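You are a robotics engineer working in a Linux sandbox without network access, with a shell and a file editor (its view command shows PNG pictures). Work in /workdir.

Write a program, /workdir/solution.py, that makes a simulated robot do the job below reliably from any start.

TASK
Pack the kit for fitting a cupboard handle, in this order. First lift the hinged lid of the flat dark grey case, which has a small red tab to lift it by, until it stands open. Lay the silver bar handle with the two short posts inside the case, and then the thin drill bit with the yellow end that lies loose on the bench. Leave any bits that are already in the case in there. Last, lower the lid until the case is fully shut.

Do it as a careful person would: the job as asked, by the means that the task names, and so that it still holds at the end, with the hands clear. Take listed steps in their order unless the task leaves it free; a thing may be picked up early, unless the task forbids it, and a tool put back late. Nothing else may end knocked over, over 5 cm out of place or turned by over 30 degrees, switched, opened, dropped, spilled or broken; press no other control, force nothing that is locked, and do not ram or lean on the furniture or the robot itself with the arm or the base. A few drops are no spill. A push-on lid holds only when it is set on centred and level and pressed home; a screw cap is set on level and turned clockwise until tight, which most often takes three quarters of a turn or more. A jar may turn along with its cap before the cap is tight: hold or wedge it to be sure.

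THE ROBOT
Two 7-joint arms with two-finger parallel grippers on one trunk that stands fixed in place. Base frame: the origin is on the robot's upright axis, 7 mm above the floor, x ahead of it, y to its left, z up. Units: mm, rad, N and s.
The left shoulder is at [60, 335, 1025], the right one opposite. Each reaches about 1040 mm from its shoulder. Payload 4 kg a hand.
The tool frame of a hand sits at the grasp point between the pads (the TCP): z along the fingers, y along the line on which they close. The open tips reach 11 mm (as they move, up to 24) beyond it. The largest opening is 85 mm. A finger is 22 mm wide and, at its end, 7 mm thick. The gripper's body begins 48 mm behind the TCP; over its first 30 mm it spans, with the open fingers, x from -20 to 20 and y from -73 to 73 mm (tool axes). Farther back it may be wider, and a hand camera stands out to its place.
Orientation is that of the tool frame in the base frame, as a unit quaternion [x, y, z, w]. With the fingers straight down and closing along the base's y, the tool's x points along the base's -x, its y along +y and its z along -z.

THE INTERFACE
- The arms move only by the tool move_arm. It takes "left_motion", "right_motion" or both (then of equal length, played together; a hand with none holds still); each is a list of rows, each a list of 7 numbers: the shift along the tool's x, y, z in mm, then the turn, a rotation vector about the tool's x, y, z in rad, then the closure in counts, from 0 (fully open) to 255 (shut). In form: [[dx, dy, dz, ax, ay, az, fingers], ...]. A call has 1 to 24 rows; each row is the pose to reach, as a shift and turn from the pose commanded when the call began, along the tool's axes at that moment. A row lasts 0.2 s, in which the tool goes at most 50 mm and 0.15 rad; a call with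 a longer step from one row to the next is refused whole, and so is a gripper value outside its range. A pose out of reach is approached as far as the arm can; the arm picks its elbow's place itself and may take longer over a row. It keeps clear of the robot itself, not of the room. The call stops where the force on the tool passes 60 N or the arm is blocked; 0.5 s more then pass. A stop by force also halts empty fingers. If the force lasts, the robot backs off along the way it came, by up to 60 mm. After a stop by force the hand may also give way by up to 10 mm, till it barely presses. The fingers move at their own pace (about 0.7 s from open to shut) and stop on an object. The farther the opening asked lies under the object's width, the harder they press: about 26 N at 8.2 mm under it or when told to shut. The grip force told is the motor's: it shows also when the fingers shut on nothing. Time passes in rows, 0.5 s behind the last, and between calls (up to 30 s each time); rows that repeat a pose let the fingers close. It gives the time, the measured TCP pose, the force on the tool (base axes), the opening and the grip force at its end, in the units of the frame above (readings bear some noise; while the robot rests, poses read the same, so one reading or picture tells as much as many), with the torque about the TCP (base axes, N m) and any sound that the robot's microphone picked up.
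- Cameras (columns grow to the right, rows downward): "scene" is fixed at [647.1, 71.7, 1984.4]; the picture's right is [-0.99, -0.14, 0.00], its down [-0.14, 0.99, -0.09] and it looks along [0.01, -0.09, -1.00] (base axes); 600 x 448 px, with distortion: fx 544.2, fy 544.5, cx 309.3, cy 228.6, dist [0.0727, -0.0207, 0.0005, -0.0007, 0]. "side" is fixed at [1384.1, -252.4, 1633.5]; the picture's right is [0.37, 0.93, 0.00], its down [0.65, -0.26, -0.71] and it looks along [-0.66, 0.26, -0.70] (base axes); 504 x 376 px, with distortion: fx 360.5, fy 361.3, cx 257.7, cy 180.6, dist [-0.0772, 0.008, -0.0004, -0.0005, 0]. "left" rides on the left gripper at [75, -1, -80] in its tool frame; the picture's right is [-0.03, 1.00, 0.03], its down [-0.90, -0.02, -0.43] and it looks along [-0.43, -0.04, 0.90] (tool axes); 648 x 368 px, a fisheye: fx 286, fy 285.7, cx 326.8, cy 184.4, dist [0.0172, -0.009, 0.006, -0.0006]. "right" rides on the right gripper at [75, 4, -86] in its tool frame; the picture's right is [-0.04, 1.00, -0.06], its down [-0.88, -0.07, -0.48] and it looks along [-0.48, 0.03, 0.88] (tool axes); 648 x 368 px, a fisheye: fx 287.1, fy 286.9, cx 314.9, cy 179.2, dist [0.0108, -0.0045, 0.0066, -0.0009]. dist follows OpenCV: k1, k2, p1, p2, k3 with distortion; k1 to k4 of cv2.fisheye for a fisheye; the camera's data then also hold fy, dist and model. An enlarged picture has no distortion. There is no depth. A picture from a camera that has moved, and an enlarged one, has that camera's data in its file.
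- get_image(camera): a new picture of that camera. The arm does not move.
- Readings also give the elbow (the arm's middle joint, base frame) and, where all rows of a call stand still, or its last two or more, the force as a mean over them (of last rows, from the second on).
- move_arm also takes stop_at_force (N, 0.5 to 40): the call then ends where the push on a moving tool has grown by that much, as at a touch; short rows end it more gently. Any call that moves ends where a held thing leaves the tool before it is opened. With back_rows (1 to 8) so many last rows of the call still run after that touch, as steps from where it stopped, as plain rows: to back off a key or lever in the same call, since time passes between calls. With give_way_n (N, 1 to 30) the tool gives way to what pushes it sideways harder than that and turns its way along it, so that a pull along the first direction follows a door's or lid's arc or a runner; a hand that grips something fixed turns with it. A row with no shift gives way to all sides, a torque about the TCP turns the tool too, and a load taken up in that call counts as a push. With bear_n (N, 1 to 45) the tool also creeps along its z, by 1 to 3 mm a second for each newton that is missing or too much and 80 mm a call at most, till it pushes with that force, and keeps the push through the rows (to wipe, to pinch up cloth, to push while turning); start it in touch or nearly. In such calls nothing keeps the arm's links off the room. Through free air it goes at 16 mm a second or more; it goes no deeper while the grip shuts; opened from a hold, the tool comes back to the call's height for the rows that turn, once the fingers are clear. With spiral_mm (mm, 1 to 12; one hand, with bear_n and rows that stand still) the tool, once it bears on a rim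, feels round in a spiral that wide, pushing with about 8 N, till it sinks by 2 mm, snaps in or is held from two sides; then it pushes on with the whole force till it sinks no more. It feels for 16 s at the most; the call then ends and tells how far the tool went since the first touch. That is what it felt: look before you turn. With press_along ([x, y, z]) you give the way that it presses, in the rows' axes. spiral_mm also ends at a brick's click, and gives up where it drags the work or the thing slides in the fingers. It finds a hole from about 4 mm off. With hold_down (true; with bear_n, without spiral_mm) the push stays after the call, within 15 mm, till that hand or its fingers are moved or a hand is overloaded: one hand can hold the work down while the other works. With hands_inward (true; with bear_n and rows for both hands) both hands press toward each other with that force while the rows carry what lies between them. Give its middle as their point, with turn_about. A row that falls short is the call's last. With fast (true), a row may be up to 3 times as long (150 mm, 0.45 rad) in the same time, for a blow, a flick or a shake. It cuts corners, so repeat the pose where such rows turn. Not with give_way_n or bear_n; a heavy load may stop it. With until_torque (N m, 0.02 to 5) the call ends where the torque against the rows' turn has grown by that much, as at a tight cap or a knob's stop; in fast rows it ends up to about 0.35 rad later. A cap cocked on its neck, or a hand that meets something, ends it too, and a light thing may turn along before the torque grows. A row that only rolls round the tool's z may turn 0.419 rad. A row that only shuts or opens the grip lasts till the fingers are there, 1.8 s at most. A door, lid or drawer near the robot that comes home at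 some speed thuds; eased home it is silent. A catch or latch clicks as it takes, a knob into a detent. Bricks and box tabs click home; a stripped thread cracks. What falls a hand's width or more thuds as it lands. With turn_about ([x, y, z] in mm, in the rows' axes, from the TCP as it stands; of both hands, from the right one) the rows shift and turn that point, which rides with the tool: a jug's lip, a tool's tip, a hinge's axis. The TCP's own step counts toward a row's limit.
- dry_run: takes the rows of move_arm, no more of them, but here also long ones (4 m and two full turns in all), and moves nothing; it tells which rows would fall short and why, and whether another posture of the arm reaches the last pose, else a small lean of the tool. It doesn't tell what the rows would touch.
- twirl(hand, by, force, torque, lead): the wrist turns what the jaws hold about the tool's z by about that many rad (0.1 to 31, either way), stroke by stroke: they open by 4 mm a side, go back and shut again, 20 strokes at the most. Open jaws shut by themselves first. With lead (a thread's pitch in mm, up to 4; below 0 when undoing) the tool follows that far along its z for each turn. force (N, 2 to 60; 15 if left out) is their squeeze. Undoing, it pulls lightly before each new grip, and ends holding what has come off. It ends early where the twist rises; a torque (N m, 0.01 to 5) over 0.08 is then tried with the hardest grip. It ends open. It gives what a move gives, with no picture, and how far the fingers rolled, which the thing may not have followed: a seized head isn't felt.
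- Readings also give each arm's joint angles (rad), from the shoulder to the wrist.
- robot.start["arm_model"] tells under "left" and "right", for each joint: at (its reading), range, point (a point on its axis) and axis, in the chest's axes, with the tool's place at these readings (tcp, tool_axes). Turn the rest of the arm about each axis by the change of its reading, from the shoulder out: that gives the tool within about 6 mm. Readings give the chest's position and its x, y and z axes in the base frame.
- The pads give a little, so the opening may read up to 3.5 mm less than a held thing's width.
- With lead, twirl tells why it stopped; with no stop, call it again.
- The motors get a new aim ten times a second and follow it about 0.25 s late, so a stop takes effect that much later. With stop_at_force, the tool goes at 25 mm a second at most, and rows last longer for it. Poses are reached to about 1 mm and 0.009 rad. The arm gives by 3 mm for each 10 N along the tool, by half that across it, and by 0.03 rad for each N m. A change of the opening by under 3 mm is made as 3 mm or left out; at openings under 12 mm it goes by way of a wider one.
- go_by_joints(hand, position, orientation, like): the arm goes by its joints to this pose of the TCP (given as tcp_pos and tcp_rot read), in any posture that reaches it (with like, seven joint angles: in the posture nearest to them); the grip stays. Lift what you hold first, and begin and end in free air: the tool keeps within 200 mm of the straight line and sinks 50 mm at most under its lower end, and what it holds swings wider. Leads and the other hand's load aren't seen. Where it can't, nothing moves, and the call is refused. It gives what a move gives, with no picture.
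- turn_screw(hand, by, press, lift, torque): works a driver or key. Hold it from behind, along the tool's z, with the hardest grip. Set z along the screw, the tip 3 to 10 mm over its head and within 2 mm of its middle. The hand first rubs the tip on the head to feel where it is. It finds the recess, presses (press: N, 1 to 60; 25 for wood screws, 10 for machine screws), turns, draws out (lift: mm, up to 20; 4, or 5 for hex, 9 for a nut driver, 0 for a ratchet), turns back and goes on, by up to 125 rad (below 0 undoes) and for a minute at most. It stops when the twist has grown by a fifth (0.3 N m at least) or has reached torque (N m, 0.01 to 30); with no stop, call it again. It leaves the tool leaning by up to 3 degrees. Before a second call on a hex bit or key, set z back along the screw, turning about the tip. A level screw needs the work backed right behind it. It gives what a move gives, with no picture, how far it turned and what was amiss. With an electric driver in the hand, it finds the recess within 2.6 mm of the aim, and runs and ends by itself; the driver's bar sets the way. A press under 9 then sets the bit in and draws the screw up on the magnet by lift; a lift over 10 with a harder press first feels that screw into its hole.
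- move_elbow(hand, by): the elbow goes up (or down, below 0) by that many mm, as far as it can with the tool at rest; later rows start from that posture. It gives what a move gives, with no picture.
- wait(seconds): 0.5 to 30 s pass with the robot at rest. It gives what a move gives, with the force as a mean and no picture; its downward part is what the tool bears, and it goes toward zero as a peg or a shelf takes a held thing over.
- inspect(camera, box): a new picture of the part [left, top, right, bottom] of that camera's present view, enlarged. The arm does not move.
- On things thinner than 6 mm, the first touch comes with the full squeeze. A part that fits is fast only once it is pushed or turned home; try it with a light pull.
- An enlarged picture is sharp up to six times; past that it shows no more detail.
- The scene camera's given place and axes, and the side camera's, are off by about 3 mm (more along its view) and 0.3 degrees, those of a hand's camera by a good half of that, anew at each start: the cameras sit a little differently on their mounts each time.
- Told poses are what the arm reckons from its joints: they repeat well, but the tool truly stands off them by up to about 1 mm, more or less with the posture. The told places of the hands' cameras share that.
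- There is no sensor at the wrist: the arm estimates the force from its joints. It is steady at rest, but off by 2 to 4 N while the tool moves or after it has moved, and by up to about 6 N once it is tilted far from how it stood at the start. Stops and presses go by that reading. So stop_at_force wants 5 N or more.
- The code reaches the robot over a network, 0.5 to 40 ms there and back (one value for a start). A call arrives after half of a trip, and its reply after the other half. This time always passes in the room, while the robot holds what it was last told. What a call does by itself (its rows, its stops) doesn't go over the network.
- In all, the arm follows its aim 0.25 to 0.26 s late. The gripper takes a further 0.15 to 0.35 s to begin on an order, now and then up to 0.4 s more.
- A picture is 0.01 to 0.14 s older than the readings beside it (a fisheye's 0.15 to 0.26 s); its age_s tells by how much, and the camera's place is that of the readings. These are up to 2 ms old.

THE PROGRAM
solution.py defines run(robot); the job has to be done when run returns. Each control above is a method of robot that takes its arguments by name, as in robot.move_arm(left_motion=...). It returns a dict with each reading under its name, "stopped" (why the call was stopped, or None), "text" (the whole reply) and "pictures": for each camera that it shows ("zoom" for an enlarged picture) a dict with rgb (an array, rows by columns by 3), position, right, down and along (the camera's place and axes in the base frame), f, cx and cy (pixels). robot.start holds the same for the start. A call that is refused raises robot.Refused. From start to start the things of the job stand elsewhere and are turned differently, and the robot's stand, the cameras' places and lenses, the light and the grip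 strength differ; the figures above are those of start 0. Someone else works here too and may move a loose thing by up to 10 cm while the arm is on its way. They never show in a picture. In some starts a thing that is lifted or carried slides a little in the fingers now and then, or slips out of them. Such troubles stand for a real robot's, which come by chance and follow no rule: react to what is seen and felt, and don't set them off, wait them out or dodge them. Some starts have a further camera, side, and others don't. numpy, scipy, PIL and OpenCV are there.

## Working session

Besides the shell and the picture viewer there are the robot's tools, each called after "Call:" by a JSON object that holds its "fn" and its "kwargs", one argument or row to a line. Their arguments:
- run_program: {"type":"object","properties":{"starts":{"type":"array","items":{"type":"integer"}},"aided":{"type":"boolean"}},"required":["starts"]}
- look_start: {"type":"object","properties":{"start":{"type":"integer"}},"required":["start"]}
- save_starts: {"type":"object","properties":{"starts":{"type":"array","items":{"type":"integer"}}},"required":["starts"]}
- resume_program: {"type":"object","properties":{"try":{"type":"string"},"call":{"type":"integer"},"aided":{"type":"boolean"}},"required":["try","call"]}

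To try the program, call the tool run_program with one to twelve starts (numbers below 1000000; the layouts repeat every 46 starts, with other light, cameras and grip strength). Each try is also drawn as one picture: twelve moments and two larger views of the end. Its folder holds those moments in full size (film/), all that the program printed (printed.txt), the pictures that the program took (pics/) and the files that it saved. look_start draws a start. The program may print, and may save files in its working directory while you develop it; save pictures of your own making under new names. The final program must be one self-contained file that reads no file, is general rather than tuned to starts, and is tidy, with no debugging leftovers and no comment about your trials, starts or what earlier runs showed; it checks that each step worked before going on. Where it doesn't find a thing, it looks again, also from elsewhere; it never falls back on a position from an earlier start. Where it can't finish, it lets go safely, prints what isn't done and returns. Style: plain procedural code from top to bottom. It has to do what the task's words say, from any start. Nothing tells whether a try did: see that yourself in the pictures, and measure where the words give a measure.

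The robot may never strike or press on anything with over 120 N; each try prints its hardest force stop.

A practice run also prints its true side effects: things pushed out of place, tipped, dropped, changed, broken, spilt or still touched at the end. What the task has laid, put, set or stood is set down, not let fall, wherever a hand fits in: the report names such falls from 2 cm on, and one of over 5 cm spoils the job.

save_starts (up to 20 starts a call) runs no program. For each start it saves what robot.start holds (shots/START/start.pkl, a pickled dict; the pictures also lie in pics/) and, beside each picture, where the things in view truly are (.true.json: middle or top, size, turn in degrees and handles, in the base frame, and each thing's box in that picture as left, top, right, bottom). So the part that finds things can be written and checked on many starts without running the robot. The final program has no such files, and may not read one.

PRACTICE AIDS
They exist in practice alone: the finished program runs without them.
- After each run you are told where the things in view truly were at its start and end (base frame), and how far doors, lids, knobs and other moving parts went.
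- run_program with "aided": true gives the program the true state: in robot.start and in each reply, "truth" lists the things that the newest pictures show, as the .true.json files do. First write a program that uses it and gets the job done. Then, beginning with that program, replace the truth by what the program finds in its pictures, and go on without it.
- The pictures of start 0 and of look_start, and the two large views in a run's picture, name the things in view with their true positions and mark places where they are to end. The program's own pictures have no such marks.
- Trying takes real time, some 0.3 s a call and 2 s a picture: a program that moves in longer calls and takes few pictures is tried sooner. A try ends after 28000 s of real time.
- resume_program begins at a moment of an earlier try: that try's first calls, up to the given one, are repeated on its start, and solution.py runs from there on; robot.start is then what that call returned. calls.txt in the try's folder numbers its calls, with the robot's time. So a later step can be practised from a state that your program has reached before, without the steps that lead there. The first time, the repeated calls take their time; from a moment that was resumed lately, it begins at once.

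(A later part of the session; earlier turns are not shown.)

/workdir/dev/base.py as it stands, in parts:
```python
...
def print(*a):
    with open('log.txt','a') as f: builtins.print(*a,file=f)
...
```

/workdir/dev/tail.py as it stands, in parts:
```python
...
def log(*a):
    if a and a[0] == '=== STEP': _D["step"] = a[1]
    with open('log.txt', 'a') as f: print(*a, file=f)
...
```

```bash
cd /workdir; cat src/h_job.py
```

```text
# ---------------------------------------------------------------- looking for things

def best_match(found):
    return max(found, key=lambda entry: entry[0])


def bearing_of(hand, point):
    return np.arctan2(point[1] - SHOULDER[hand][1], point[0] - SHOULDER[hand][0])


def widen_sector(job, hand, point):
    job["sector"][hand] = max(job["sector"].get(hand, -np.pi), OUTWARD[hand] * bearing_of(hand, point))


def note_places(job):
    """Bring up to date what follows from the places of the things."""
    job["to kit"] = kit_distance(job)
    for hand in HANDS:
        for pose in (job["case"], *job["kit"].values()):
            widen_sector(job, hand, pose)


def look_for_case(job):
    """Look where the case stands and how far its lid is open, with one camera after the other, the arms out of the way."""
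    heights, yaws, lids = np.arange(700, 1001, 50), np.radians(np.arange(0, 360, 5)), [0]
    if "case" in job:
        heights, yaws = job["case"][2:3], job["case"][3] + np.radians(np.arange(-75, 76, 5))
        lids = [0] if job["latched"] else [0, 90, 99]
    for hand in HANDS:
        park(job, hand)
    for camera in (*job["fixed cameras"], *HANDS):
        picture = photo(job, camera)
        found = [entry for lid in np.radians(lids) for entry in search_case(picture, heights, yaws, lid)]
        if found:
            _, job["case"], job["lid"] = best_match(found)
            return True
    return False


def check_case(job, hand):
    """Measure the shut case with this hand's camera; False if it isn't about where it was taken to be."""
    picture, before = photo(job, hand), job["case"]
    case = fit_case([picture], before, 0.0, (8, 4, 1.5))
    log('match', case_match(picture, case))
    in_view = case_match(picture, case).min() > 0.2
    if in_view:
        job["case"] = case
    else:
        look_for_case(job)
    note_places(job)
    return in_view and pose_distance(case, before) < 25


def see_lid(job, picture):
    """Measure the raised lid's angle in this picture, or else from afar; False unless it is seen standing."""
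    angle = measure_lid(picture, job["case"])
    log('lid seen', round(np.degrees(angle)), case_match(picture, job["case"], angle)[1])
    if case_match(picture, job["case"], angle)[1] < 0.6:
        return look_for_case(job) and job["lid"] > 0
    job["lid"] = angle
    return True


def sighting(job, picture, name, near, radius):
    """The best match and pose of a thing near a point, on the bench or across the rim; its last pose is favoured."""
    case, found = job["case"], [(0.0, None)]
    for height in (0, 30) if job["lid"] and off_case(case, near[:3]) < radius + 100 else (0,):
        for match, pose in match_thing(job, picture, name, np.r_[near[:2], case[2] + height], radius):
            if abs(grip_point(case, name, pose)[2] - height) < 18 and not lies_inside(case, name, pose):
                expected = name in job["kit"] and pose_distance(pose, job["kit"][name]) < 25
                found.append((match + 0.15 * expected, pose - [0, 0, height, 0]))
    log('see', name, [(round(float(m), 2), p * [1, 1, 1, 57.3], grip_point(case, name, p)[::2]) for m, p in sorted(found[1:], key=lambda f: -f[0])[:2]])
    return best_match(found)


def note_thing(job, name, match, pose):
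    if match > LEAST_MATCH:
        job["kit"][name] = pose
        note_places(job)
    return match > LEAST_MATCH


def see_thing(job, hand, name):
    """Look for a thing with this hand's camera, round the place where it was last."""
    return note_thing(job, name, *sighting(job, photo(job, hand), name, job["kit"][name], 130))


def look_for_thing(job, name):
    """Look over the bench with the fixed cameras, and closer at whatever looks like the thing."""
    for hand in HANDS:
        park(job, hand)
    found = [(0.0, None)]
    for camera in job["fixed cameras"]:
        picture = photo(job, camera)
        for _, guess in match_thing(job, picture, name, job["case"], 700)[:5]:
            if best_match(found)[0] < 0.72 and not lies_inside(job["case"], name, guess):
                found.append(sighting(job, close_up(job, camera, picture, guess[:3]), name, guess, 40))
    return note_thing(job, name, *best_match(found))


def search_bench(job, name):
    """Look for a thing with a hand's camera, from place to place."""
    for point in job["case"][:3] + combinations([0, -200, 200], [0, -250, 250, -500, 500], [0]):
        plan = read_map(job["to edge"], point) > 0 and plan_view(job, point, 220, np.pi / 2)
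        if plan and reach_out(job, plan["hand"], plan["tool"], 85):
            if note_thing(job, name, *sighting(job, photo(job, plan["hand"]), name, point, 250)):
                return True
    return False


def survey(job):
    """Find the case, the free part of the bench and the two things to pack."""
    hand_views = [job["reading"]["pictures"][hand] for hand in HANDS]
    for hand in HANDS:
        job["rest"][hand] = bearing_of(hand, reading(job, hand, "tcp_pos"))
        widen_sector(job, hand, reading(job, hand, "tcp_pos"))
    if not look_for_case(job):
        return False
    pictures = [photo(job, camera) for camera in job["fixed cameras"]] + hand_views
    job["case"] = fit_case(pictures, job["case"], 0.0, (10, 5, 2.5), free_height=True)
    top, bare = bare_bench(pictures, job["case"])
    bench = map_points(job["case"][2])[top]
    for hand in HANDS:
        widen_sector(job, hand, bench[np.linalg.norm(bench - SHOULDER[hand], axis=1).argmin()])
    job["to edge"] = ndimage.distance_transform_edt(ndimage.binary_dilation(top, iterations=5)) * CELL
    job["to clutter"] = ndimage.distance_transform_edt(~top | bare) * CELL
    note_places(job)
    if not all(look_for_thing(job, name) or search_bench(job, name) for name in THINGS):
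        return False
    job["to clutter"] = ndimage.distance_transform_edt(~top | bare | (job["to kit"] < 30)) * CELL
    for hand in HANDS:
        job["rest"][hand] = np.median([0, job["rest"][hand], OUTWARD[hand] * job["sector"][hand]])
    return True


def look_into_case(job):
    """Look down into the open case and note where it stands and what it holds; False if it isn't found open."""
    for _ in range(3):
        plan = plan_view(job, job["case"][:3], 170, job["case"][3] + np.pi / 2)
        if plan and reach_out(job, plan["hand"], plan["tool"], 85):
            picture = photo(job, plan["hand"])
            case = fit_case([picture], job["case"], LID_OPEN, (10, 5, 1.5))
            log('match', case_match(picture, case, LID_OPEN))
            if case_match(picture, case, LID_OPEN)[0] > 0.5:
                job["case"], job["contents"] = case, case_contents(picture, case)
                return True
        if not (look_for_case(job) and job["lid"]):
            break
    return False


def feel_height(job):
    """Touch the lid, which tells the height of the bench."""
    for _ in range(3):
        plan = plan_press(job, to_base(job["case"], [[0, 0, CASE_TOP]]))
        if not plan:
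            return False
        hand, tool = plan["hand"], plan["tools"][0]
        reach_out(job, hand, drawn_back(tool, STANDOFF), 0)
        over = touch_down(job, hand, tool, 20, 20)
        move(job, hand, [drawn_back(tool, STANDOFF)])
        if over is not None:
            for pose in (job["case"], *job["kit"].values()):
                pose[2] += over
            return True
        grip(job, hand, 85)
        check_case(job, hand)
    return False


# ---------------------------------------------------------------- moving the case

def let_go(job, hand, back=STANDOFF):
    grip(job, hand, min(reading(job, hand, "opening") + 18, 85))
    move(job, hand, [drawn_back(tool_now(job, hand), back)], step=15)


def pinch_tab(job, hand, tool, outward, clearance):
    """Put the fingers down beside the tab, draw them up against the lid's edge and shut them."""
    grip(job, hand, 62)
    beside, against = (shifted(tool, by * outward) for by in (clearance, -3))
    move(job, hand, [drawn_back(beside, 28)])
    arrived = move(job, hand, [drawn_back(beside, -3), drawn_back(against, -3), tool], step=4, stop_at_force=12)
    if arrived and abs(grip(job, hand, 0) - TAB_WIDTH) < 7:
        return True
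    grip(job, hand, 62)
    let_go(job, hand)
    return False


def take_shut_tab(job, hand, pinch):
    """Take the tab of the shut case, which gives way a little and so comes to stand square to the fingers."""
    reach_out(job, hand, drawn_back(tool_at(job["case"], pinch), STANDOFF), 85)
    if not check_case(job, hand):
        return False
    job.setdefault("home", job["case"].copy())
    front = apply(spin(2, job["case"][3]), [1, 0, 0])
    job["case"][:3] -= 2 * front
    return pinch_tab(job, hand, tool_at(job["case"], pinch), front, 7)


def slide_case(job, plan):
    """Slide the shut case over the bench by its tab."""
    hand, way = plan["hand"], plan["way"]
    if not take_shut_tab(job, hand, plan["pinch"]):
        return False
    error = job["case"] - way[0]
    way = way + np.outer(np.linspace(1, 0, len(way)), np.r_[error[:3], wrap(error[3])])
    way[:, 2] = job["case"][2]
    arrived = move(job, hand, tool_at(way, plan["pinch"]), step=12)
    held = tool_now(job, hand) @ np.linalg.inv(plan["pinch"])
    job["case"] = np.r_[held[:2, 3], way[0, 2], np.arctan2(held[1, 0], held[0, 0])]
    let_go(job, hand)
    return arrived


def draw_along(job, plan):
    """Set the shut fingertips on a thing and draw it over the bench."""
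    hand, tools = plan["hand"], plan["tools"]
    reach_out(job, hand, drawn_back(tools[0], STANDOFF), 0)
    over = touch_down(job, hand, tools[0], 12, 9)
    if over is not None:
        move(job, hand, [tool_now(job, hand), *shifted(tools[1:], over * UP)], step=8, bear_n=12)
    tool = tool_now(job, hand)
    move(job, hand, [shifted(tool, 20 * UP), drawn_back(tool, STANDOFF + 10)], step=15)
    grip(job, hand, 85)
    return over is not None


def bring_case_near(job):
    """Slide the case to where both hands can work on it, unless they can as it stands; gives the plan for the lid."""
    for _ in range(6):
        plan = plan_work_place(job)
        if plan:
            job["stops"].append(job["case"].copy())
            lifting = ("way" not in plan or slide_case(job, plan)) and plan_lid(job, job["case"])
            if lifting:
                return lifting
            continue
        plan = plan_draw(job, "case")
        if not plan:
            return None
        job.setdefault("home", job["case"].copy())
        if draw_along(job, plan):
            job["case"] = plan["goal"]
        check_case(job, plan["hand"])
    return None


def put_case_back(job):
    """Return the shut case to where it stood: by its tab as far as that reaches, then with the fingertips."""
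    if job["lid"]:
        return pose_distance(job["case"], job["home"]) < 22
    for _ in range(6):
        hand = next(iter(job["out"]), None)
        if hand:
            grip(job, hand, 85)
            check_case(job, hand)
        case, home = job["case"], job["home"]
        if pose_distance(case, home) < 22:
            return True
        goals = [goal for goal in (home, *job["stops"]) if pose_distance(goal, home) < pose_distance(case, home) - 20]
        plan = next(filter(None, (plan_way(job, case, goal) for goal in goals)), None)
        if plan:
            slide_case(job, plan)
            continue
        ahead = unit(home[:3] - case[:3])
        plan = cheapest([plan_press(job, np.linspace(case[:3], home[:3] + 8 * ahead, 12) + by * ahead + CASE_TOP * UP)
                         for by in (15, 25)])
        if not plan:
            return False
        if draw_along(job, plan):
            job["case"] = np.r_[home[:3], case[3]]
    return False


# ---------------------------------------------------------------- the lid

def release_catch(job, hand):
    """Lift the pinched tab while the other hand's fingertips hold the front wall down by friction."""
    helper = OTHER[hand]
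    front = apply(spin(2, job["case"][3]), [1, 0, 0])
    rest = {h: (reading(job, h, "tcp_pos"), reading(job, h, "force")) for h in HANDS}
    spent = {h: np.zeros(3) for h in HANDS}
    least_push = np.clip(0.7 * reading(job, hand, "finger_force"), 15, 18)
    released = False
    for _ in range(40):
        moved = {h: reading(job, h, "tcp_pos") - rest[h][0] for h in HANDS}
        lift = (rest[hand][1] - reading(job, hand, "force"))[2]
        push = (reading(job, helper, "force") - rest[helper][1]) @ front
        log('lift %.1f push %.1f' % (lift, push), moved[hand], moved[helper], reading(job, helper, "force") - rest[helper][1])
        released = moved[hand][2] > 13 and lift < 6 and push > 10
        if released or moved[hand][2] > 26 or lift > 45 or (spent[hand] - moved[hand])[2] > 14 + lift / 2:
            break
        pull = np.clip(0.5 * (np.clip(9 + lift, least_push, 45) - push), -2, 5)
        shifts = {hand: 0.9 * pull * front + (2.5 if push > 11 else 0) * UP,
                  helper: np.clip(-0.8 * (moved[helper] + 5 * front), -6, 6) - 0.4 * pull * front}
        if not nudge(job, shifts):
            return False
        spent = {h: spent[h] + shifts[h] for h in HANDS}
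    job["latched"] = not released
    nudge(job, {hand: 18 * released * UP - spent[hand], helper: -spent[helper]}, 6)
    return released


def lid_arc(job, angles):
    plan = job["lifting"]
    return tool_at(job["case"], swung(plan["pinch"], angles, plan["last pitch"]))


def unlatch_lid(job):
    """Undo the catch with the other hand's help, once the tab is pinched."""
    plan = job["lifting"]
    hand, helper = plan["hand"], OTHER[plan["hand"]]
    near, far = (tool_at(job["case"], shifted(plan["brace"], [by, 0, 0])) for by in (5, 50))
    nudge(job, {hand: 5 * UP})
    reach_out(job, helper, shifted(far, 40 * UP), 0, alone=False)
    move(job, helper, [far], step=15)
    released = move(job, helper, [near], step=5, stop_at_force=12) and release_catch(job, hand)
    move(job, helper, [far, shifted(far, 40 * UP)], step=12)
    park(job, helper)
    return released


def swing_lid(job, first, last, pull=0):
    """Lead the pinched tab from one angle to another and let it go; False if it left the fingers on the way.

    A pull (mm) away from the hinge keeps the steep lid from shoving the light case along.
    """
    hand = job["lifting"]["hand"]
    angles = np.linspace(first, last, int(abs(last - first) / 0.03) + 2)[1:]
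    outward = apply(spin(2, job["case"][3]) @ spin(1, -angles), [1, 0, 0])
    tools = shifted(lid_arc(job, angles), pull * np.minimum(2 * angles, 1)[:, None] * outward)
    arrived = grip(job, hand, TAB_WIDTH - 5) > TAB_WIDTH - 4 and move(job, hand, tools)
    let_go(job, hand, 45)
    job["lid"] = LID_OPEN
    if not arrived:
        call(job, "wait", seconds=20)
    return arrived


def take_standing_tab(job):
    plan, tool = job["lifting"], lid_arc(job, job["lid"])
    reach_out(job, plan["hand"], drawn_back(tool, 45), 62)
    outward = apply(spin(2, job["case"][3]) @ spin(1, plan["last pitch"]), [1, 0, 0])
    return pinch_tab(job, plan["hand"], shifted(tool, -3 * outward), outward, 14)


def raise_lid(job):
    """Swing the unlatched lid up until it leans back and stands by itself."""
    swing_lid(job, np.radians(6), LID_OPEN, pull=6)
    for least in np.radians([94, 92, 88]):
        picture = photo(job, job["lifting"]["hand"])
        if not see_lid(job, picture):
            return False
        if job["lid"] > least and look_into_case(job) and see_lid(job, picture) and job["lid"] > least:
            return True
        if job["lid"] and take_standing_tab(job):
            swing_lid(job, job["lid"], LID_OPEN)
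    return see_lid(job, photo(job, job["lifting"]["hand"])) and look_into_case(job)


def open_lid(job):
    """Open the lid; where the catch holds twice, go on from a place at which the arm can lift harder."""
    for _ in range(4):
        plan = job["lifting"] = bring_case_near(job)
        if not plan:
            return False
        for _ in range(2):
            ajar = not (job["latched"] or press_lid(job, forces=()))
            if not take_shut_tab(job, plan["hand"], shifted(plan["pinch"], 7 * ajar * UP)):
                break
            if ajar or unlatch_lid(job):
                if raise_lid(job) or job["lid"] and look_into_case(job):
                    return True
                break
            let_go(job, plan["hand"])
        else:
            job["catch force"] *= 1.4
        if job["lid"]:
            return False
    return False


def lower_lid(job):
    """Lead the standing lid down by its tab until it rests on its catch."""
    hand = job["lifting"]["hand"]
    for _ in range(4):
        reach_out(job, hand, drawn_back(lid_arc(job, job["lid"]), 45), 62)
        if not see_lid(job, photo(job, hand)) and not job["lid"]:
            return True
        if not take_standing_tab(job):
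            look_into_case(job)
        elif swing_lid(job, job["lid"], np.radians(2.5)):
            job["lid"] = 0.0
        if not job["lid"]:
            return True
    return False


def press_lid(job, forces=(20, 32, 45)):
    """Feel the lowered lid as near its front edge as the arms reach, and press with these forces until it is flush."""
    plans = (plan_press(job, to_base(job["case"], [[x, 0, CASE_TOP]])) for x in (CASE_FRONT - 18, 30, 0))
    plan = next(filter(None, plans), None)
    if not plan:
        return False
    hand, tool = plan["hand"], plan["tools"][0]
    if not reach_out(job, hand, drawn_back(tool, STANDOFF), 0):
        return False
    over = touch_down(job, hand, tool, 20, 10)
    for force in forces:
        if over is None or over < (3.5 if job["latched"] else 1.5):
            break
        move(job, hand, [tool_now(job, hand)] * 6, bear_n=force)
        log('pressed', over, tool_now(job, hand)[2, 3] - tool[2, 3])
        move(job, hand, [shifted(tool, 30 * UP)], step=10)
        over = touch_down(job, hand, tool, 14, 10)
    log('flush', over)
    move(job, hand, [shifted(tool, 20 * UP), drawn_back(tool, STANDOFF + 20)], step=15)
    return over is not None and over < 3.5


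def shut_lid(job):
    for _ in range(2):
        if (not job["lid"] or lower_lid(job)) and press_lid(job):
            return True
        if not look_for_case(job):
            break
    return False


# ---------------------------------------------------------------- packing

def take_thing(job, name, hand, tool):
    """Come down astride a thing and shut the fingers; False unless they then hold something of its width."""
    width = THINGS[name]["width"]
    grip(job, hand, width + 24)
    touch_down(job, hand, tool, 40, -1)
    return tool_distance(tool_now(job, hand), tool) < 9 and width - 5 < grip(job, hand, 0) < width + 8


def carry_into_case(job, name, plan):
    """Take a thing and set it down in the case, or else where the way is stopped; True if it came down inside."""
    hand, width = plan["hand"], THINGS[name]["width"]
    tool, way = tool_at(job["kit"][name], plan["grasp"]), tool_at(plan["way"], plan["grasp"])
    taken = take_thing(job, name, hand, tool)
    arrived = taken and move(job, hand, [shifted(tool, CARRY_HEIGHT * UP)], step=12) and move(job, hand, way[1:])
    if taken and reading(job, hand, "opening") > width - 5:
        lower_load(job, hand)
    sunk = way[-1, 2, 3] - tool_now(job, hand)[2, 3]
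    log('laid', CARRY_HEIGHT - CASE_FLOOR - sunk, reading(job, hand, "force"))
    laid = arrived and sunk > CARRY_HEIGHT - CASE_RIM + 8
    grip(job, hand, max(reading(job, hand, "opening"), width) + 8)
    left_at = tool_now(job, hand) @ np.linalg.inv(plan["grasp"])
    job["kit"][name] = np.r_[left_at[:2, 3], job["case"][2], np.arctan2(left_at[1, 0], left_at[0, 0])]
    move(job, hand, [drawn_back(tool_now(job, hand), STANDOFF)], step=12)
    grip(job, hand, 85)
    return laid


def pack(job, name):
    """Bring a thing into the case, drawing it nearer first if need be."""
    held_before = ndimage.grey_dilation(job["contents"], 5)
    confirmed = False
    for _ in range(12):
        expected = job["kit"][name]
        transfer = plan_transfer(job, name)
        plan = transfer or plan_draw(job, name)
        if plan:
            first = tool_at(expected, plan["grasp"]) if transfer else plan["tools"][0]
            reach_out(job, plan["hand"], drawn_back(first, STANDOFF), 85)
        if not (plan and (see_thing(job, plan["hand"], name) or confirmed)):
            if confirmed or not (look_for_thing(job, name) or search_bench(job, name)):
                return False
            confirmed = pose_distance(job["kit"][name], expected) < 25
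            continue
        confirmed = False
        if pose_distance(job["kit"][name], expected) > 25:
            continue
        if not transfer:
            plan["tools"] = shifted(plan["tools"], (job["kit"][name] - expected)[:3])
            if draw_along(job, plan):
                job["kit"][name] = plan["goal"]
            continue
        laid = carry_into_case(job, name, plan)
        if not laid and see_thing(job, plan["hand"], name):
            continue
        if not look_into_case(job):
            return False
        shows = (job["contents"] - held_before > 0.5).sum() * FINE_CELL**2 > 300
        log('shows', (job["contents"] - held_before > 0.5).sum() * FINE_CELL**2)
        if not (laid and shows) and look_for_thing(job, name):
            continue
        if laid or shows:
            del job["kit"][name]
            note_places(job)
            return True
        if not search_bench(job, name):
            break
    return False


# ---------------------------------------------------------------- the job

def take_steps(job):
    """Take the steps in their order and give what isn't done; a second round may stand the case at a handier place."""
    if not (survey(job) and feel_height(job)):
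        return ["nothing is packed, since the case, the handle or the bit wasn't found within reach"]
    for _ in range(2):
        if not open_lid(job):
            break
        packed = all(pack(job, name) for name in list(job["kit"]))
        if not shut_lid(job) or packed:
            break
    undone = [f"the {name} isn't in the case" for name in job["kit"]]
    if "home" in job and not put_case_back(job):
        undone.append("the case isn't back at its place")
    if job["lid"] or not press_lid(job):
        undone.append("the lid isn't fully shut")
    return undone


def clear_hands(job):
    """Set down whatever a hand may still hold, and fold both arms away."""
    for hand in HANDS:
        if reading(job, hand, "opening") > job["opening"][hand] + 3:
            lower_load(job, hand)
            let_go(job, hand)
        park(job, hand)


def run(robot):
    job = {"robot": robot, "reading": dict(robot.start), "opening": dict.fromkeys(HANDS, 85), "out": set(HANDS),
           "fixed cameras": [camera for camera in ("scene", "side") if camera in robot.start["pictures"]],
           "lid": 0.0, "latched": True, "kit": {}, "rest": {}, "sector": {}, "stops": [], "catch force": 22.0}
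    try:
        undone = take_steps(job)
    except robot.Refused as refusal:
        undone = [f"the kit isn't packed and shut, since the robot refused a move ({refusal})"]
    print(f"Not done: {'; '.join(undone)}." if undone else "The handle and the bit are in the case, and the lid is shut.")
    clear_hands(job)
```

```bash
cd /workdir; cat dev/tail.py dev/mk.sh dev/build.sh dev/x3.py dev/x4.py dev/ed.py dev/sm.py dev/lg.sh dev/ll.sh dev/vw.py
```

```text
# ---- development instrumentation
import pickle as _pk, time as _time
np.set_printoptions(precision=1, suppress=True, linewidth=220)
_D = {"n": 0, "truth": {}, "step": "", "calls": 0}
def log(*a):
    if a and a[0] == '=== STEP': _D["step"] = a[1]
    with open('log.txt', 'a') as f: print(*a, file=f)
def _tcase():
    T = _D["truth"]; C = T.get('bit case'); L = T.get('bit case lid')
    if not C or not L: return None
    c = np.array(C['top']) if 'top' in C else np.array(C['centre']) - [0, 0, 14]; f = c - np.array(L['pivot']); y0 = np.arctan2(f[1], f[0]); y = np.radians(C['yaw'] + 90)
    if abs(wrap(y - y0)) > 1.5: y = wrap(y + np.pi)
    return np.array([c[0], c[1], c[2] - 4, y])
def _tthing(name, things=None):
    things = things or _D["all"]
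    if name == 'handle':
        t = [t for t in things if t['name'] == 'bar handle']
        if not t: return None
        t = t[0]; p = np.array([*t['centre'][:2], t['foot_top_z'][0], np.radians(t['yaw'])]); p[:3] = to_base(p, [0, -(t['size'][1] - t['size'][2]) / 2, 0]); return p
    t = [t for t in things if t['name'] == 'drill bit']
    if not t: return None
    c = _tcase()
    t = [t for t in t if all(np.linalg.norm(to_own(c, np.array(t['centre']))[:2] - o) > 6 for o in _D.get('old', []))]
    if not t: return None
    if _D['step'] == 'open': _D['old'] = _D.get('old', []) + [to_own(c, np.array(u['centre']))[:2] for u in t if off_case(c, np.array(u['centre'])) < 0]
    t = max(t, key=lambda t: off_case(c, np.array(t['centre']))); p = np.array([*t['centre'][:2], t['foot_top_z'][0], np.radians(t['yaw'])]); p[:3] = to_base(p, [-43, 0, 0]); return p
def _take(reply):
    if reply.get('truth') and reply.get('pictures'):
        _D["all"] = reply['truth']; _D["truth"].update({t['name']: t for t in reply['truth']})
_call = call
def call(job, control, **a):
    if not _D["calls"]: _D["t0"] = _time.time()
    _D["calls"] += 1
    hs = [a['hand']] if 'hand' in a else [h for h in HANDS if h + '_motion' in a]
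    try: r = _call(job, control, **a)
    except job["robot"].Refused as e:
        log('  REFUSED', control, hs, e); raise
    _take(r)
    notes = [l for l in r['text'].split('\n') if l and not l.startswith(('left_', 'right_', 'chest', 'time', 'left joints', 'right joints'))]
    if r.get('pictures'):
        _D["n"] += 1
        for c, p in r['pictures'].items():
            _pk.dump({'picture': p, 'truth': r.get('truth'), 'step': _D["step"], 'camera': c, 'case': job.get('case'), 'kit': dict(job['kit']), 'lid': job['lid'], 'opening': dict(job['opening'])}, open('view%02d.pkl' % _D["n"], 'wb'))
        T = _D["truth"]; dg = lambda p: None if p is None else (p * [1, 1, 1, 57.3])
        log('  PIC', _D["n"], a['camera'], 'T case', dg(_tcase()), 'lid', T.get('bit case lid', {}).get('now'), 'H', dg(_tthing('handle')), 'B', dg(_tthing('bit')))
        if 'to clutter' in job and _D["step"] != 'survey' and not _D.get('maps'):
            _D['maps'] = 1; _pk.dump({k: (job[k].astype(np.float16) if k.startswith('to') else job[k]) for k in ('to clutter', 'to edge', 'sector', 'rest')}, open('maps.pkl', 'wb'))
    for h in hs:
        extra = {k: v for k, v in a.items() if k in ('stop_at_force', 'bear_n')}
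        q = posture_now(job, h)
        if control == 'go_by_joints': extra = {'dq': round(float(abs(reading(job, h, 'joint angles') - a['like']).max()), 2)}
        log('  %d %s %s n%d t%.0f' % (_D["calls"], control[:4], h[0], len(a.get(h + '_motion', [])), r['time_s']), reading(job, h, 'tcp_pos'), 'F', reading(job, h, 'force'), 'w', r[h + '_opening'], r[h + '_finger_force'], 'q', q, extra or '', notes or '')
    return r
def _wrapf(name):
    f = globals()[name]
    def g(job, *a, **k):
        t = _time.time(); r = f(job, *a, **k)
        if name.startswith('plan'):
            log(name, [x for x in a if isinstance(x, str)], r and {k: (round(float(v), 2) if np.ndim(v) == 0 and not isinstance(v, str) else v if isinstance(v, str) else (v[-1] * [1, 1, 1, 57.3] if k == 'way' else v * [1, 1, 1, 57.3] if k in ('goal', 'spot') else np.round(np.reshape(v, (-1, 4, 4))[0, :3, 2], 2).tolist())) for k, v in r.items()}, '%.1fs' % (_time.time() - t))
        else: log(name, [x for x in a if isinstance(x, str)], '->', r if not isinstance(r, dict) else '', 'case', job['case'] * [1, 1, 1, 57.3] if job.get('case') is not None else None, 'real %.0f' % (_time.time() - _D.get('t0', t)))
        return r
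    globals()[name] = g
for _n in ('plan_work_place', 'plan_transfer', 'plan_draw', 'check_case', 'feel_height', 'take_shut_tab', 'take_standing_tab', 'carry_into_case', 'press_lid', 'slide_case', 'release_catch', 'survey', 'draw_along', 'put_case_back', 'look_into_case', 'look_for_case'): _wrapf(_n)
def _step(name, label):
    f = globals()[name]
    def g(job, *a):
        if label != 'raise': log('=== STEP', label or a[0])
        _pk.dump({'calls': _D['calls'], 'old': _D.get('old'), 'job': {k: (v.astype(np.float16) if k.startswith('to ') else v) for k, v in job.items() if k not in ('robot', 'reading')}}, open('state_%s.pkl' % (label or a[0]), 'wb'))
        if _D.get('stop') == (label or a[0]): raise StopIteration
        return f(job, *a)
    globals()[name] = g
for _n, _l in (('survey', 'survey'), ('feel_height', 'feel'), ('open_lid', 'open'), ('pack', ''), ('raise_lid', 'raise'), ('lower_lid', 'shut'), ('put_case_back', 'back')): _step(_n, _l)
_run = run
def _init(robot):
    _D.clear(); _D.update({"n": 0, "truth": {}, "step": "", "calls": 0, "all": []}); _take(robot.start)
def run(robot):
    _init(robot); _run(robot)
#!/bin/bash
# mk.sh run state tail "python lines"
cd /workdir/dev; (cat $3; echo -e "$4") > xx.py; python3 rs.py $1 $2 xx.py
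#!/bin/bash
cd /workdir; cat src/[a-y]_*.py "$@" > solution.py; python3 -c "import ast;ast.parse(open('solution.py').read())"; wc -l solution.py
# emulated slip at a share of the first carry
_move = move
def move(job, hand, tools, step=25.0, **o):
    if len(tools) == 24 and not o and _D.get('slip') is not None:
        want = _D.pop('slip'); name = _D['name']
        tips = tools[:, :3, 3] + 24 * tools[:, :3, 2]
        fine = np.linspace(0, 23, 231); off = np.interp(fine, np.arange(24), off_case(job['case'], tips))
        t = fine[np.argmax(off < want)]; k = int(t)
        _move(job, hand, [*tools[:k + 1], shifted(tools[k], (t - k) * (tools[k + 1] - tools[k])[:3, 3])], step)
        grip(job, hand, 30); _move(job, hand, [shifted(tool_now(job, hand), 15 * UP)]); grip(job, hand, 0); log('NOTE emulated')
        return False
    return _move(job, hand, tools, step, **o)
def run(robot):
    job = _resume(robot); _D['slip'] = WANT; _D['name'] = NAME
    print(pack(job, NAME))
def run(robot):
    job = _resume(robot); job['opening']['left'] = 85; job['out'] = {'left'}
    photo(job, 'left'); log(_D['truth']['bar handle'])
    bar = np.array([595, 100, job['case'][2], np.radians(-25)])
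    plan = plan_press(job, to_base(bar, np.linspace([0, 3, 12], [0, -57, 12], 12)))
    draw_along(job, plan); photo(job, plan['hand']); log(_D['truth']['bar handle'])
def sub(f,a,b,n=1):
    f='/workdir/'+f; s=open(f).read(); assert a in s,(f,a); open(f,'w').write(s.replace(a,b) if n==0 else s.replace(a,b,n))
def cut(f,a,b,new):
    f='/workdir/'+f; s=open(f).read(); i=s.index(a); j=s.index(b,i+1) if b else len(s); open(f,'w').write(s[:i]+new+s[j:])
import sys,re,glob
for d in sys.argv[1:]:
    L=open(d+'/log.txt').read().split('\n'); o=[]; peak=0
    for l in L:
        w=l.split()
        if l.startswith('=== STEP'): o.append('|'+w[2][:3].upper())
        elif l.startswith('lift'): peak=max(peak,float(w[1]))
        elif l.startswith('release_catch'): o.append('rel%s%.0f'%(w[3][0],peak)); peak=0
        elif l.startswith('lid seen'): o.append('lid%s/%s(%.1f)'%(w[2],lid,float(w[3])))
        elif l.startswith('  PIC'): lid=l.split('lid ')[1].split()[0]; o+=['scene'] if w[2]=='scene' and len(o)>1 and o[-1]!='scene' and '|FEE' in o else []
        elif l.startswith('laid'): o.append('laid%.0f'%float(w[1]))
        elif l.startswith('shows'): o.append('sh%.0f'%float(w[1]))
        elif l.startswith('pressed'): o.append('pr%.1f'%float(w[1]))
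        elif l.startswith('flush'): o.append('fl'+w[1][:4])
        elif l.startswith('see') and '|FEE' in o: m=re.search(r'\((-?[\d.]+),',l); o.append('s'+(m.group(1) if m else '-'))
        elif l.startswith('slide_case'): o.append('slide'+w[3][0])
        elif l.startswith('draw_along'): o.append('draw'+w[3][0])
        elif l.startswith('plan') and 'None' in l[:40]: o.append('no'+w[0][5:9])
        elif '-> False' in l or '-> None' in l: o.append('!'+w[0])
        elif 'REFUSED' in l: o.append('ref')
        elif 'held thing left' in l: o.append('SLIP@'+w[0])
        elif 'blocked' in l or 'its limit' in l: o.append('STOP@'+w[0])
        elif 'out of reach' in l: o.append('REACH@'+w[0])
        elif 'thud' in l: o.append('THUD@'+w[0])
        elif l.startswith('NOTE'): o.append(l[5:])
    print(d.split('start')[-1]+':',' '.join(o[2:]),open(d+'/printed.txt').read().strip()[-200:])
#!/bin/bash
# compact log: lg.sh dir [from] [to]
sed -e 's/ q \[[^]]*\]//' -e 's/the force on the tool changed by as much as was asked.*/TOUCH/' -e "s/{'stop_at_force': \([0-9]*\)}/saf\1/" -e 's/  */ /g' -e "s/{'dq': 0.0[0-9]*}//" -e 's/\["stopped in row/[row/' $1/log.txt | sed -n "${2:-1},${3:-9999}p" | cut -c1-${W:-170}
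#!/bin/bash
# compact log of the latest run without moves
d=${1:-$(ls -dt /workdir/runs/* | head -1)}; echo $d
grep -vE '^  [0-9]+ (move|go_b)|^match|^look_into' $d/log.txt | sed -e 's/array//g' -e 's/  */ /g' -e "s/[()']//g" | cut -c1-${W:-150} | head -${N:-40}
import sys,pickle,cv2,numpy as np
from PIL import Image
ims=[]
for a in sys.argv[1:]:
    if not a.isdigit(): d='/workdir/runs/'+a.split('/')[-1]; continue
    i=pickle.load(open(f'{d}/view{int(a):02d}.pkl','rb'))['picture']['rgb']; k=min(1,400/i.shape[0]); ims.append(cv2.resize(i,None,fx=k,fy=k,interpolation=cv2.INTER_AREA))
H=max(i.shape[0] for i in ims); W=max(i.shape[1] for i in ims); n=max(1,1400//W)
ims=[np.pad(i,((0,H-i.shape[0]),(0,W-i.shape[1]),(0,0))) for i in ims]
while len(ims)%n: ims.append(0*ims[0])
Image.fromarray(np.vstack([np.hstack(ims[i:i+n]) for i in range(0,len(ims),n)])).save('/workdir/dev/m0.png')
```

```bash
cd /workdir; cat dev/tm.py dev/tm2.py dev/t.py dev/lib.py; ls -d runs/03[5-9]*
```

```text
from lib import *
import multiprocessing as mp, os
from tv import tc
if os.environ.get('OLD'): exec(open('/workdir/dev/d_things_old.py').read())
def tthing(v,name,c):
    T=v['truth'] or []
    if name=='handle':
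        t=[t for t in T if t['name']=='bar handle']
        if not t: return None
        t=t[0]; p=np.array([*t['centre'][:2],t['foot_top_z'][0],np.radians(t['yaw'])]); p[:3]=to_base(p,[0,-(t['size'][1]-t['size'][2])/2,0]); return p
    t=[t for t in T if t['name']=='drill bit']
    if c is None: return None
    t=[t for t in t if off_case(c,np.array(t['centre']))>0 or to_own(c,np.array(t['centre']))[1]>40]
    if not t: return None
    t=t[0]; p=np.array([*t['centre'][:2],t['foot_top_z'][0],np.radians(t['yaw'])]); p[:3]=to_base(p,[-43,0,0]); return p
def one(d):
    cv2.setNumThreads(1); out=[]; done=set()
    job={'to edge':pickle.load(open(d+'/maps.pkl','rb'))['to edge']}
    for f in sorted(glob.glob(d+'/view*.pkl'))[1:26]:
        v=pickle.load(open(f,'rb')); c,lid=tc(v); p=v['picture']; cam=v['camera']
        if c is None: c=v['case']
        if v['step'] not in ('survey','handle','bit') or cam in done: continue
        if cam in('scene','side'): done.add(cam)
        for name in THINGS:
            if v['step'] not in ('survey',name): continue
            t=tthing(v,name,c)
            a=np.array(p['along']); mid=p['position']+a*(c[2]-p['position'][2])/a[2]
            if cam=='zoom':
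                H,W=p['rgb'].shape[:2]; a=a+np.array(p['right'])*(W/2-p['cx'])/p['f']+np.array(p['down'])*(H/2-p['cy'])/p['f']; mid=p['position']+a*(c[2]-p['position'][2])/a[2]
            near,rad=(c,700) if cam in('scene','side') else (mid,60) if cam=='zoom' else (np.r_[v['kit'][name][:2],c[2]] if np.linalg.norm((v['kit'][name][:3]-p['position'])[:2])<180 else mid,150)
            want=t is not None and np.linalg.norm((t[:2]-near[:2]))<rad-10 and off_case(c,t[:3])>0
            R=[(m,q,999 if t is None else pose_distance(q,t)) for m,q in match_thing(job,p,name,near,rad) if not lies_inside(c,name,q)]
            out.append((f.split('runs/')[1][:-4].replace('/view',' '),'hand' if cam in HANDS else cam,name,want,R))
    return out
if __name__=='__main__':
    ds={d.split('start')[-1]:d for a in sys.argv[2:] for d in sorted(glob.glob('/workdir/runs/%s*'%a)) if os.path.exists(d+'/maps.pkl')}
    with mp.Pool(2) as P: R=sum(P.map(one,ds.values(),1),[])
    pickle.dump(R,open(sys.argv[1],'wb')); print(len(ds),len(R))
import pickle,sys,numpy as np
np.set_printoptions(precision=2,suppress=True,linewidth=200)
R=pickle.load(open(sys.argv[1],'rb')); sh=lambda r:r[0].replace('start','')
for name in ('handle','bit'):
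  for cam in ('scene','side','zoom','hand'):
    S=[r for r in R if r[2]==name and r[1]==cam]
    T=sorted((max([m for m,q,d in r[4] if d<20],default=-1),sh(r)) for r in S if r[3])
    F=sorted(((max([m for m,q,d in r[4] if d>40],default=-1),sh(r)) for r in S),reverse=True)
    rank=[next((i for i,e in enumerate(r[4]) if e[2]<25),9) for r in S if r[3]]
    err=[r[4][0][2] for r in S if r[3] and r[4] and r[4][0][2]<20]
    print(name,cam,len(T),'ranks',np.bincount(rank),'err',np.percentile(err,[50,95]),'q',np.percentile([t[0] for t in T],[10,25,50]))
    print('   low',' '.join('%.2f(%s)'%t for t in T[:6])); print('   false',' '.join('%.2f(%s)'%t for t in F[:6]))
from pj import *
import multiprocessing as mp
v=pickle.load(open('/workdir/runs/018_start17/view11.pkl','rb')); C0=case_contents(v['picture'],fit_case([v['picture']],v['case'],LID_OPEN,(10,5,1.5)))
def one(s):
    job,d=mkjob(s); out=[s,job['case'][:2].astype(int).tolist(),int(np.degrees(job['case'][3]))]
    job['kit']['handle'][:3]=to_base(job['kit']['handle'],[0,-13,0]); job['kit']['bit'][:3]=to_base(job['kit']['bit'],[-43,0,0])
    job.update({'catch force':22,'lid':0.0,'blocked spots':[],'contents':C0}); p=plan_work_place(job)
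    if not p:
        q=plan_draw(job,'case')
        if q: job['case']=q['goal']; out.append('DRAW'); p=plan_work_place(job)
    if not p: return out+['None']
    c=p['way'][-1] if 'way' in p else job['case']; l=plan_lid(job,c)
    out.append('| %s %d,%d,%d c%.1f %s %.0fN'%('mv' if 'way' in p else '--',c[0],c[1],np.degrees(wrap(c[3])),p['cost'],l['hand'][0],spare_lift(l['hand'],tool_at(c,l['pinch']))))
    job['case']=c; job['lid']=LID_OPEN
    for name in ('handle','bit'):
        out.append('|')
        for k in range(3):
            t=plan_transfer(job,name)
            if t: break
            q=plan_draw(job,name)
            if not q: break
            out.append('draw%d'%np.linalg.norm((q['goal']-job['kit'][name])[:2])); job['kit'][name]=q['goal']
        if not t: out.append('NONE'); break
        out.append('%s %d,%d,%d c%.1f%s'%(t['hand'][0],*t['spot'][:2],np.degrees(t['spot'][3])+.1,t['cost'],' HIGH' if t['way'][3,2]>c[2]+100 else ''))
        cells=np.dstack([*np.indices(C0.shape)*FINE_CELL-CASE_INSIDE[:,None,None],0*C0])
        job['contents']=np.maximum(C0,ndimage.gaussian_filter(1.0*(off_parts(name,to_own(t['spot'],cells)).min(0)<1),0.7)); del job['kit'][name]
    return out
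with mp.Pool(2) as P:
    for o in P.imap(one,list(map(int,sys.argv[1:])) or range(46)): print(*o)
import glob,pickle,sys,time,json
sys.path.insert(0,'/workdir/dev')
from mont import mont
from summ import truth
for _f in sorted(glob.glob('/workdir/src/[a-y]_*.py')): exec(compile(open(_f).read(),_f,'exec'))
def start(s): return pickle.load(open(f'/workdir/shots/{s}/start.pkl','rb'))
def true_case(T):
    L=T['bit case lid']; c=np.array(L['centre']); t=np.array(L['handles'][0]); p=np.array(L['pivot']); f=unit((t-p)*[1,1,0]); 
    return np.array([c[0],c[1],c[2]-40,np.arctan2(f[1],f[0])])
np.set_printoptions(precision=2,suppress=True,linewidth=200)
runs/035_start39
runs/036_start29
runs/037_start39
```

```bash
cd /workdir/dev; ls -lt *.pkl | head -5; for f in $(ls -t *.pkl | head -2); do echo $f; python3 tm2.py $f | cut -c1-200; done
```

```text
-rw-r--r-- 1 agent agent 494271 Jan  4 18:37 new41.pkl
-rw-r--r-- 1 agent agent 489839 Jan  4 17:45 new.pkl
-rw-r--r-- 1 agent agent 702351 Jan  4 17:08 tm.pkl
new41.pkl
handle scene 45 ranks [45] err [ 5.77 12.18] q [0.67 0.73 0.82]
   low 0.52(022_38 02) 0.62(024_16 02) 0.64(025_13 02) 0.66(023_7 02) 0.66(025_23 02) 0.68(022_0 02)
   false 0.62(025_22 02) 0.60(024_16 02) 0.58(025_15 02) 0.58(025_26 02) 0.54(022_6 02) 0.53(022_40 02)
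handle side 45 ranks [41  4] err [4.64 7.33] q [0.58 0.66 0.73]
   low 0.39(024_16 03) 0.41(025_23 03) 0.48(034_37 03) 0.55(034_28 03) 0.57(023_1 03) 0.60(025_13 03)
   false 0.66(034_39 03) 0.65(025_25 03) 0.65(025_22 03) 0.64(022_43 03) 0.63(025_18 03) 0.62(022_85 03)
handle zoom 55 ranks [54  0  0  0  1] err [ 6.41 13.23] q [0.68 0.77 0.85]
   low -0.47(025_23 05) 0.62(022_0 05) 0.63(022_38 05) 0.65(024_16 05) 0.67(022_9 05) 0.68(023_7 05)
   false 0.48(034_31 07) 0.48(022_30 05) 0.41(025_15 07) 0.40(025_24 23) 0.39(025_25 07) 0.38(022_43 05)
handle hand 91 ranks [85  1  0  0  0  0  0  0  0  5] err [3.17 7.53] q [0.38 0.58 0.7 ]
   low -1.00(025_14 14) -1.00(025_14 17) -1.00(034_28 15) -1.00(034_28 19) -1.00(034_28 23) 0.12(022_27 13)
   false 0.52(023_7 13) 0.49(024_5 24) 0.49(023_12 17) 0.49(023_2 13) 0.49(034_39 13) 0.49(034_42 13)
bit scene 45 ranks [45] err [ 5.98 13.89] q [0.5  0.53 0.61]
   low 0.37(022_38 02) 0.38(025_14 02) 0.45(034_28 02) 0.48(025_13 02) 0.50(023_7 02) 0.50(034_42 02)
   false 0.50(022_43 02) 0.50(025_22 02) 0.46(022_6 02) 0.42(025_26 02) 0.42(025_15 02) 0.41(034_31 02)
bit side 45 ranks [43  1  0  0  0  0  0  0  0  1] err [ 7.54 12.18] q [0.46 0.5  0.58]
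   low -1.00(025_15 03) 0.43(025_21 03) 0.44(034_32 03) 0.44(034_41 03) 0.45(025_23 03) 0.46(022_17 03)
   false 0.59(022_17 03) 0.53(023_4 03) 0.52(022_40 03) 0.48(025_18 03) 0.47(034_42 03) 0.47(025_26 03)
bit zoom 43 ranks [43] err [ 6.02 11.57] q [0.79 0.82 0.86]
   low 0.72(025_25 07) 0.76(022_17 07) 0.76(023_4 07) 0.77(025_18 07) 0.78(022_85 07) 0.79(023_1 07)
   false 0.34(022_43 05) 0.33(034_28 05) 0.32(023_10 05) 0.31(025_22 07) 0.31(025_15 05) 0.31(034_28 07)
bit hand 41 ranks [41] err [3.18 5.2 ] q [0.58 0.65 0.76]
   low 0.53(025_23 17) 0.55(022_30 17) 0.57(034_41 14) 0.57(022_43 18) 0.58(022_0 17) 0.61(025_14 20)
   false 0.44(022_6 16) 0.43(022_27 23) 0.43(034_29 14) 0.43(034_32 20) 0.42(022_40 15) 0.42(025_22 14)
new.pkl
handle scene 45 ranks [45] err [ 5.64 11.49] q [0.73 0.79 0.84]
   low 0.59(022_38 02) 0.68(025_14 02) 0.73(022_6 02) 0.73(025_23 02) 0.73(023_7 02) 0.74(025_13 02)
   false 0.63(025_15 02) 0.56(022_38 02) 0.51(024_11 02) 0.50(034_41 02) 0.50(024_16 02) 0.49(023_4 02)
handle side 45 ranks [45] err [4.44 7.54] q [0.57 0.67 0.73]
   low 0.42(025_23 03) 0.49(034_28 03) 0.51(024_5 03) 0.54(025_15 03) 0.55(024_16 03) 0.61(034_37 03)
   false 0.66(022_0 03) 0.64(025_18 03) 0.64(034_31 03) 0.63(023_10 03) 0.62(034_35 03) 0.62(022_38 03)
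handle zoom 55 ranks [55] err [ 5.84 11.93] q [0.76 0.85 0.88]
   low 0.53(034_28 17) 0.55(034_28 25) 0.59(034_28 21) 0.67(022_38 05) 0.73(023_7 05) 0.74(025_23 05)
   false 0.43(034_31 07) 0.42(022_27 19) 0.40(025_24 26) 0.39(025_24 24) 0.37(025_25 07) 0.37(023_1 05)
handle hand 91 ranks [87  0  0  0  0  0  0  0  0  4] err [2.88 5.71] q [0.4  0.62 0.74]
   low -1.00(025_14 14) -1.00(025_14 17) -1.00(034_28 15) -1.00(034_28 19) 0.26(034_28 23) 0.32(022_17 14)
   false 0.52(023_7 13) 0.51(022_27 17) 0.50(025_15 16) 0.48(023_12 17) 0.47(034_35 13) 0.47(022_9 15)
bit scene 45 ranks [42  1  2] err [ 5.7 13.5] q [0.45 0.55 0.63]
   low 0.38(034_28 02) 0.40(025_14 02) 0.43(034_42 02) 0.43(023_7 02) 0.44(034_31 02) 0.47(022_27 02)
   false 0.55(022_27 02) 0.53(034_33 02) 0.50(025_22 02) 0.49(022_6 02) 0.48(034_28 02) 0.47(025_26 02)
bit side 45 ranks [42  1  1  0  0  0  0  0  0  1] err [ 7.37 12.13] q [0.46 0.52 0.61]
   low -1.00(025_15 03) 0.33(034_32 03) 0.45(023_7 03) 0.45(034_34 03) 0.45(023_3 03) 0.46(034_28 03)
   false 0.68(023_4 03) 0.64(025_14 03) 0.61(025_13 03) 0.59(025_18 03) 0.57(025_26 03) 0.55(024_5 03)
bit zoom 43 ranks [43] err [ 5.9  10.98] q [0.82 0.84 0.88]
   low 0.74(023_4 07) 0.76(025_18 07) 0.77(025_22 07) 0.80(025_25 07) 0.82(022_85 07) 0.82(022_17 07)
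   false 0.57(034_28 07) 0.52(034_28 08) 0.36(025_15 05) 0.36(022_85 05) 0.32(023_10 05) 0.32(034_28 05)
bit hand 41 ranks [41] err [2.68 4.88] q [0.66 0.76 0.82]
   low 0.56(022_30 17) 0.60(022_0 17) 0.64(034_41 14) 0.64(023_3 16) 0.66(024_11 21) 0.68(023_1 14)
   false 0.46(034_29 14) 0.45(034_32 20) 0.43(022_43 19) 0.42(023_1 15) 0.42(022_6 16) 0.41(022_27 23)
```

```bash
cd /workdir; python3 - <<'E'
import glob,re,os
n=0
for d in sorted(glob.glob('runs/0[1-3]*')):
    if not os.path.exists(d+'/log.txt'): continue
    L=open(d+'/log.txt').read().split('\n')
    if not any(l.startswith('=== STEP survey') for l in L) or not any(l.startswith('=== STEP handle') for l in L): continue
    n+=1; step=''
    for i,l in enumerate(L):
        if l.startswith('=== STEP'): step=l.split()[2]
        if 'held thing left' in l:
            print(d[5:],step,' '.join(l.split()[:4]),re.search(r'row \d+',l).group(0) if 'row' in l else '')
print(n)
E
```

```text
018_start38 handle 85 move l n4 row 4
022_start17 handle 72 move r n24 row 21
022_start30 handle 69 move r n4 row 4
022_start38 handle 73 move r n24 row 1
022_start85 open 48 move l n1 row 1
022_start85 open 48 move r n1 row 1
023_start24 shut 218 move r n10 row 9
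023_start5 handle 74 move r n24 row 5
023_start8 handle 71 move l n4 row 4
024_start24 handle 104 move r n24 row 17
024_start5 handle 139 move r n24 row 12
024_start5 handle 151 move l n4 row 4
025_start24 handle 101 move r n24 row 24
034_start32 open 47 move l n6 row 4
034_start32 open 47 move r n6 row 4
034_start32 open 147 move l n24 row 13
62
```

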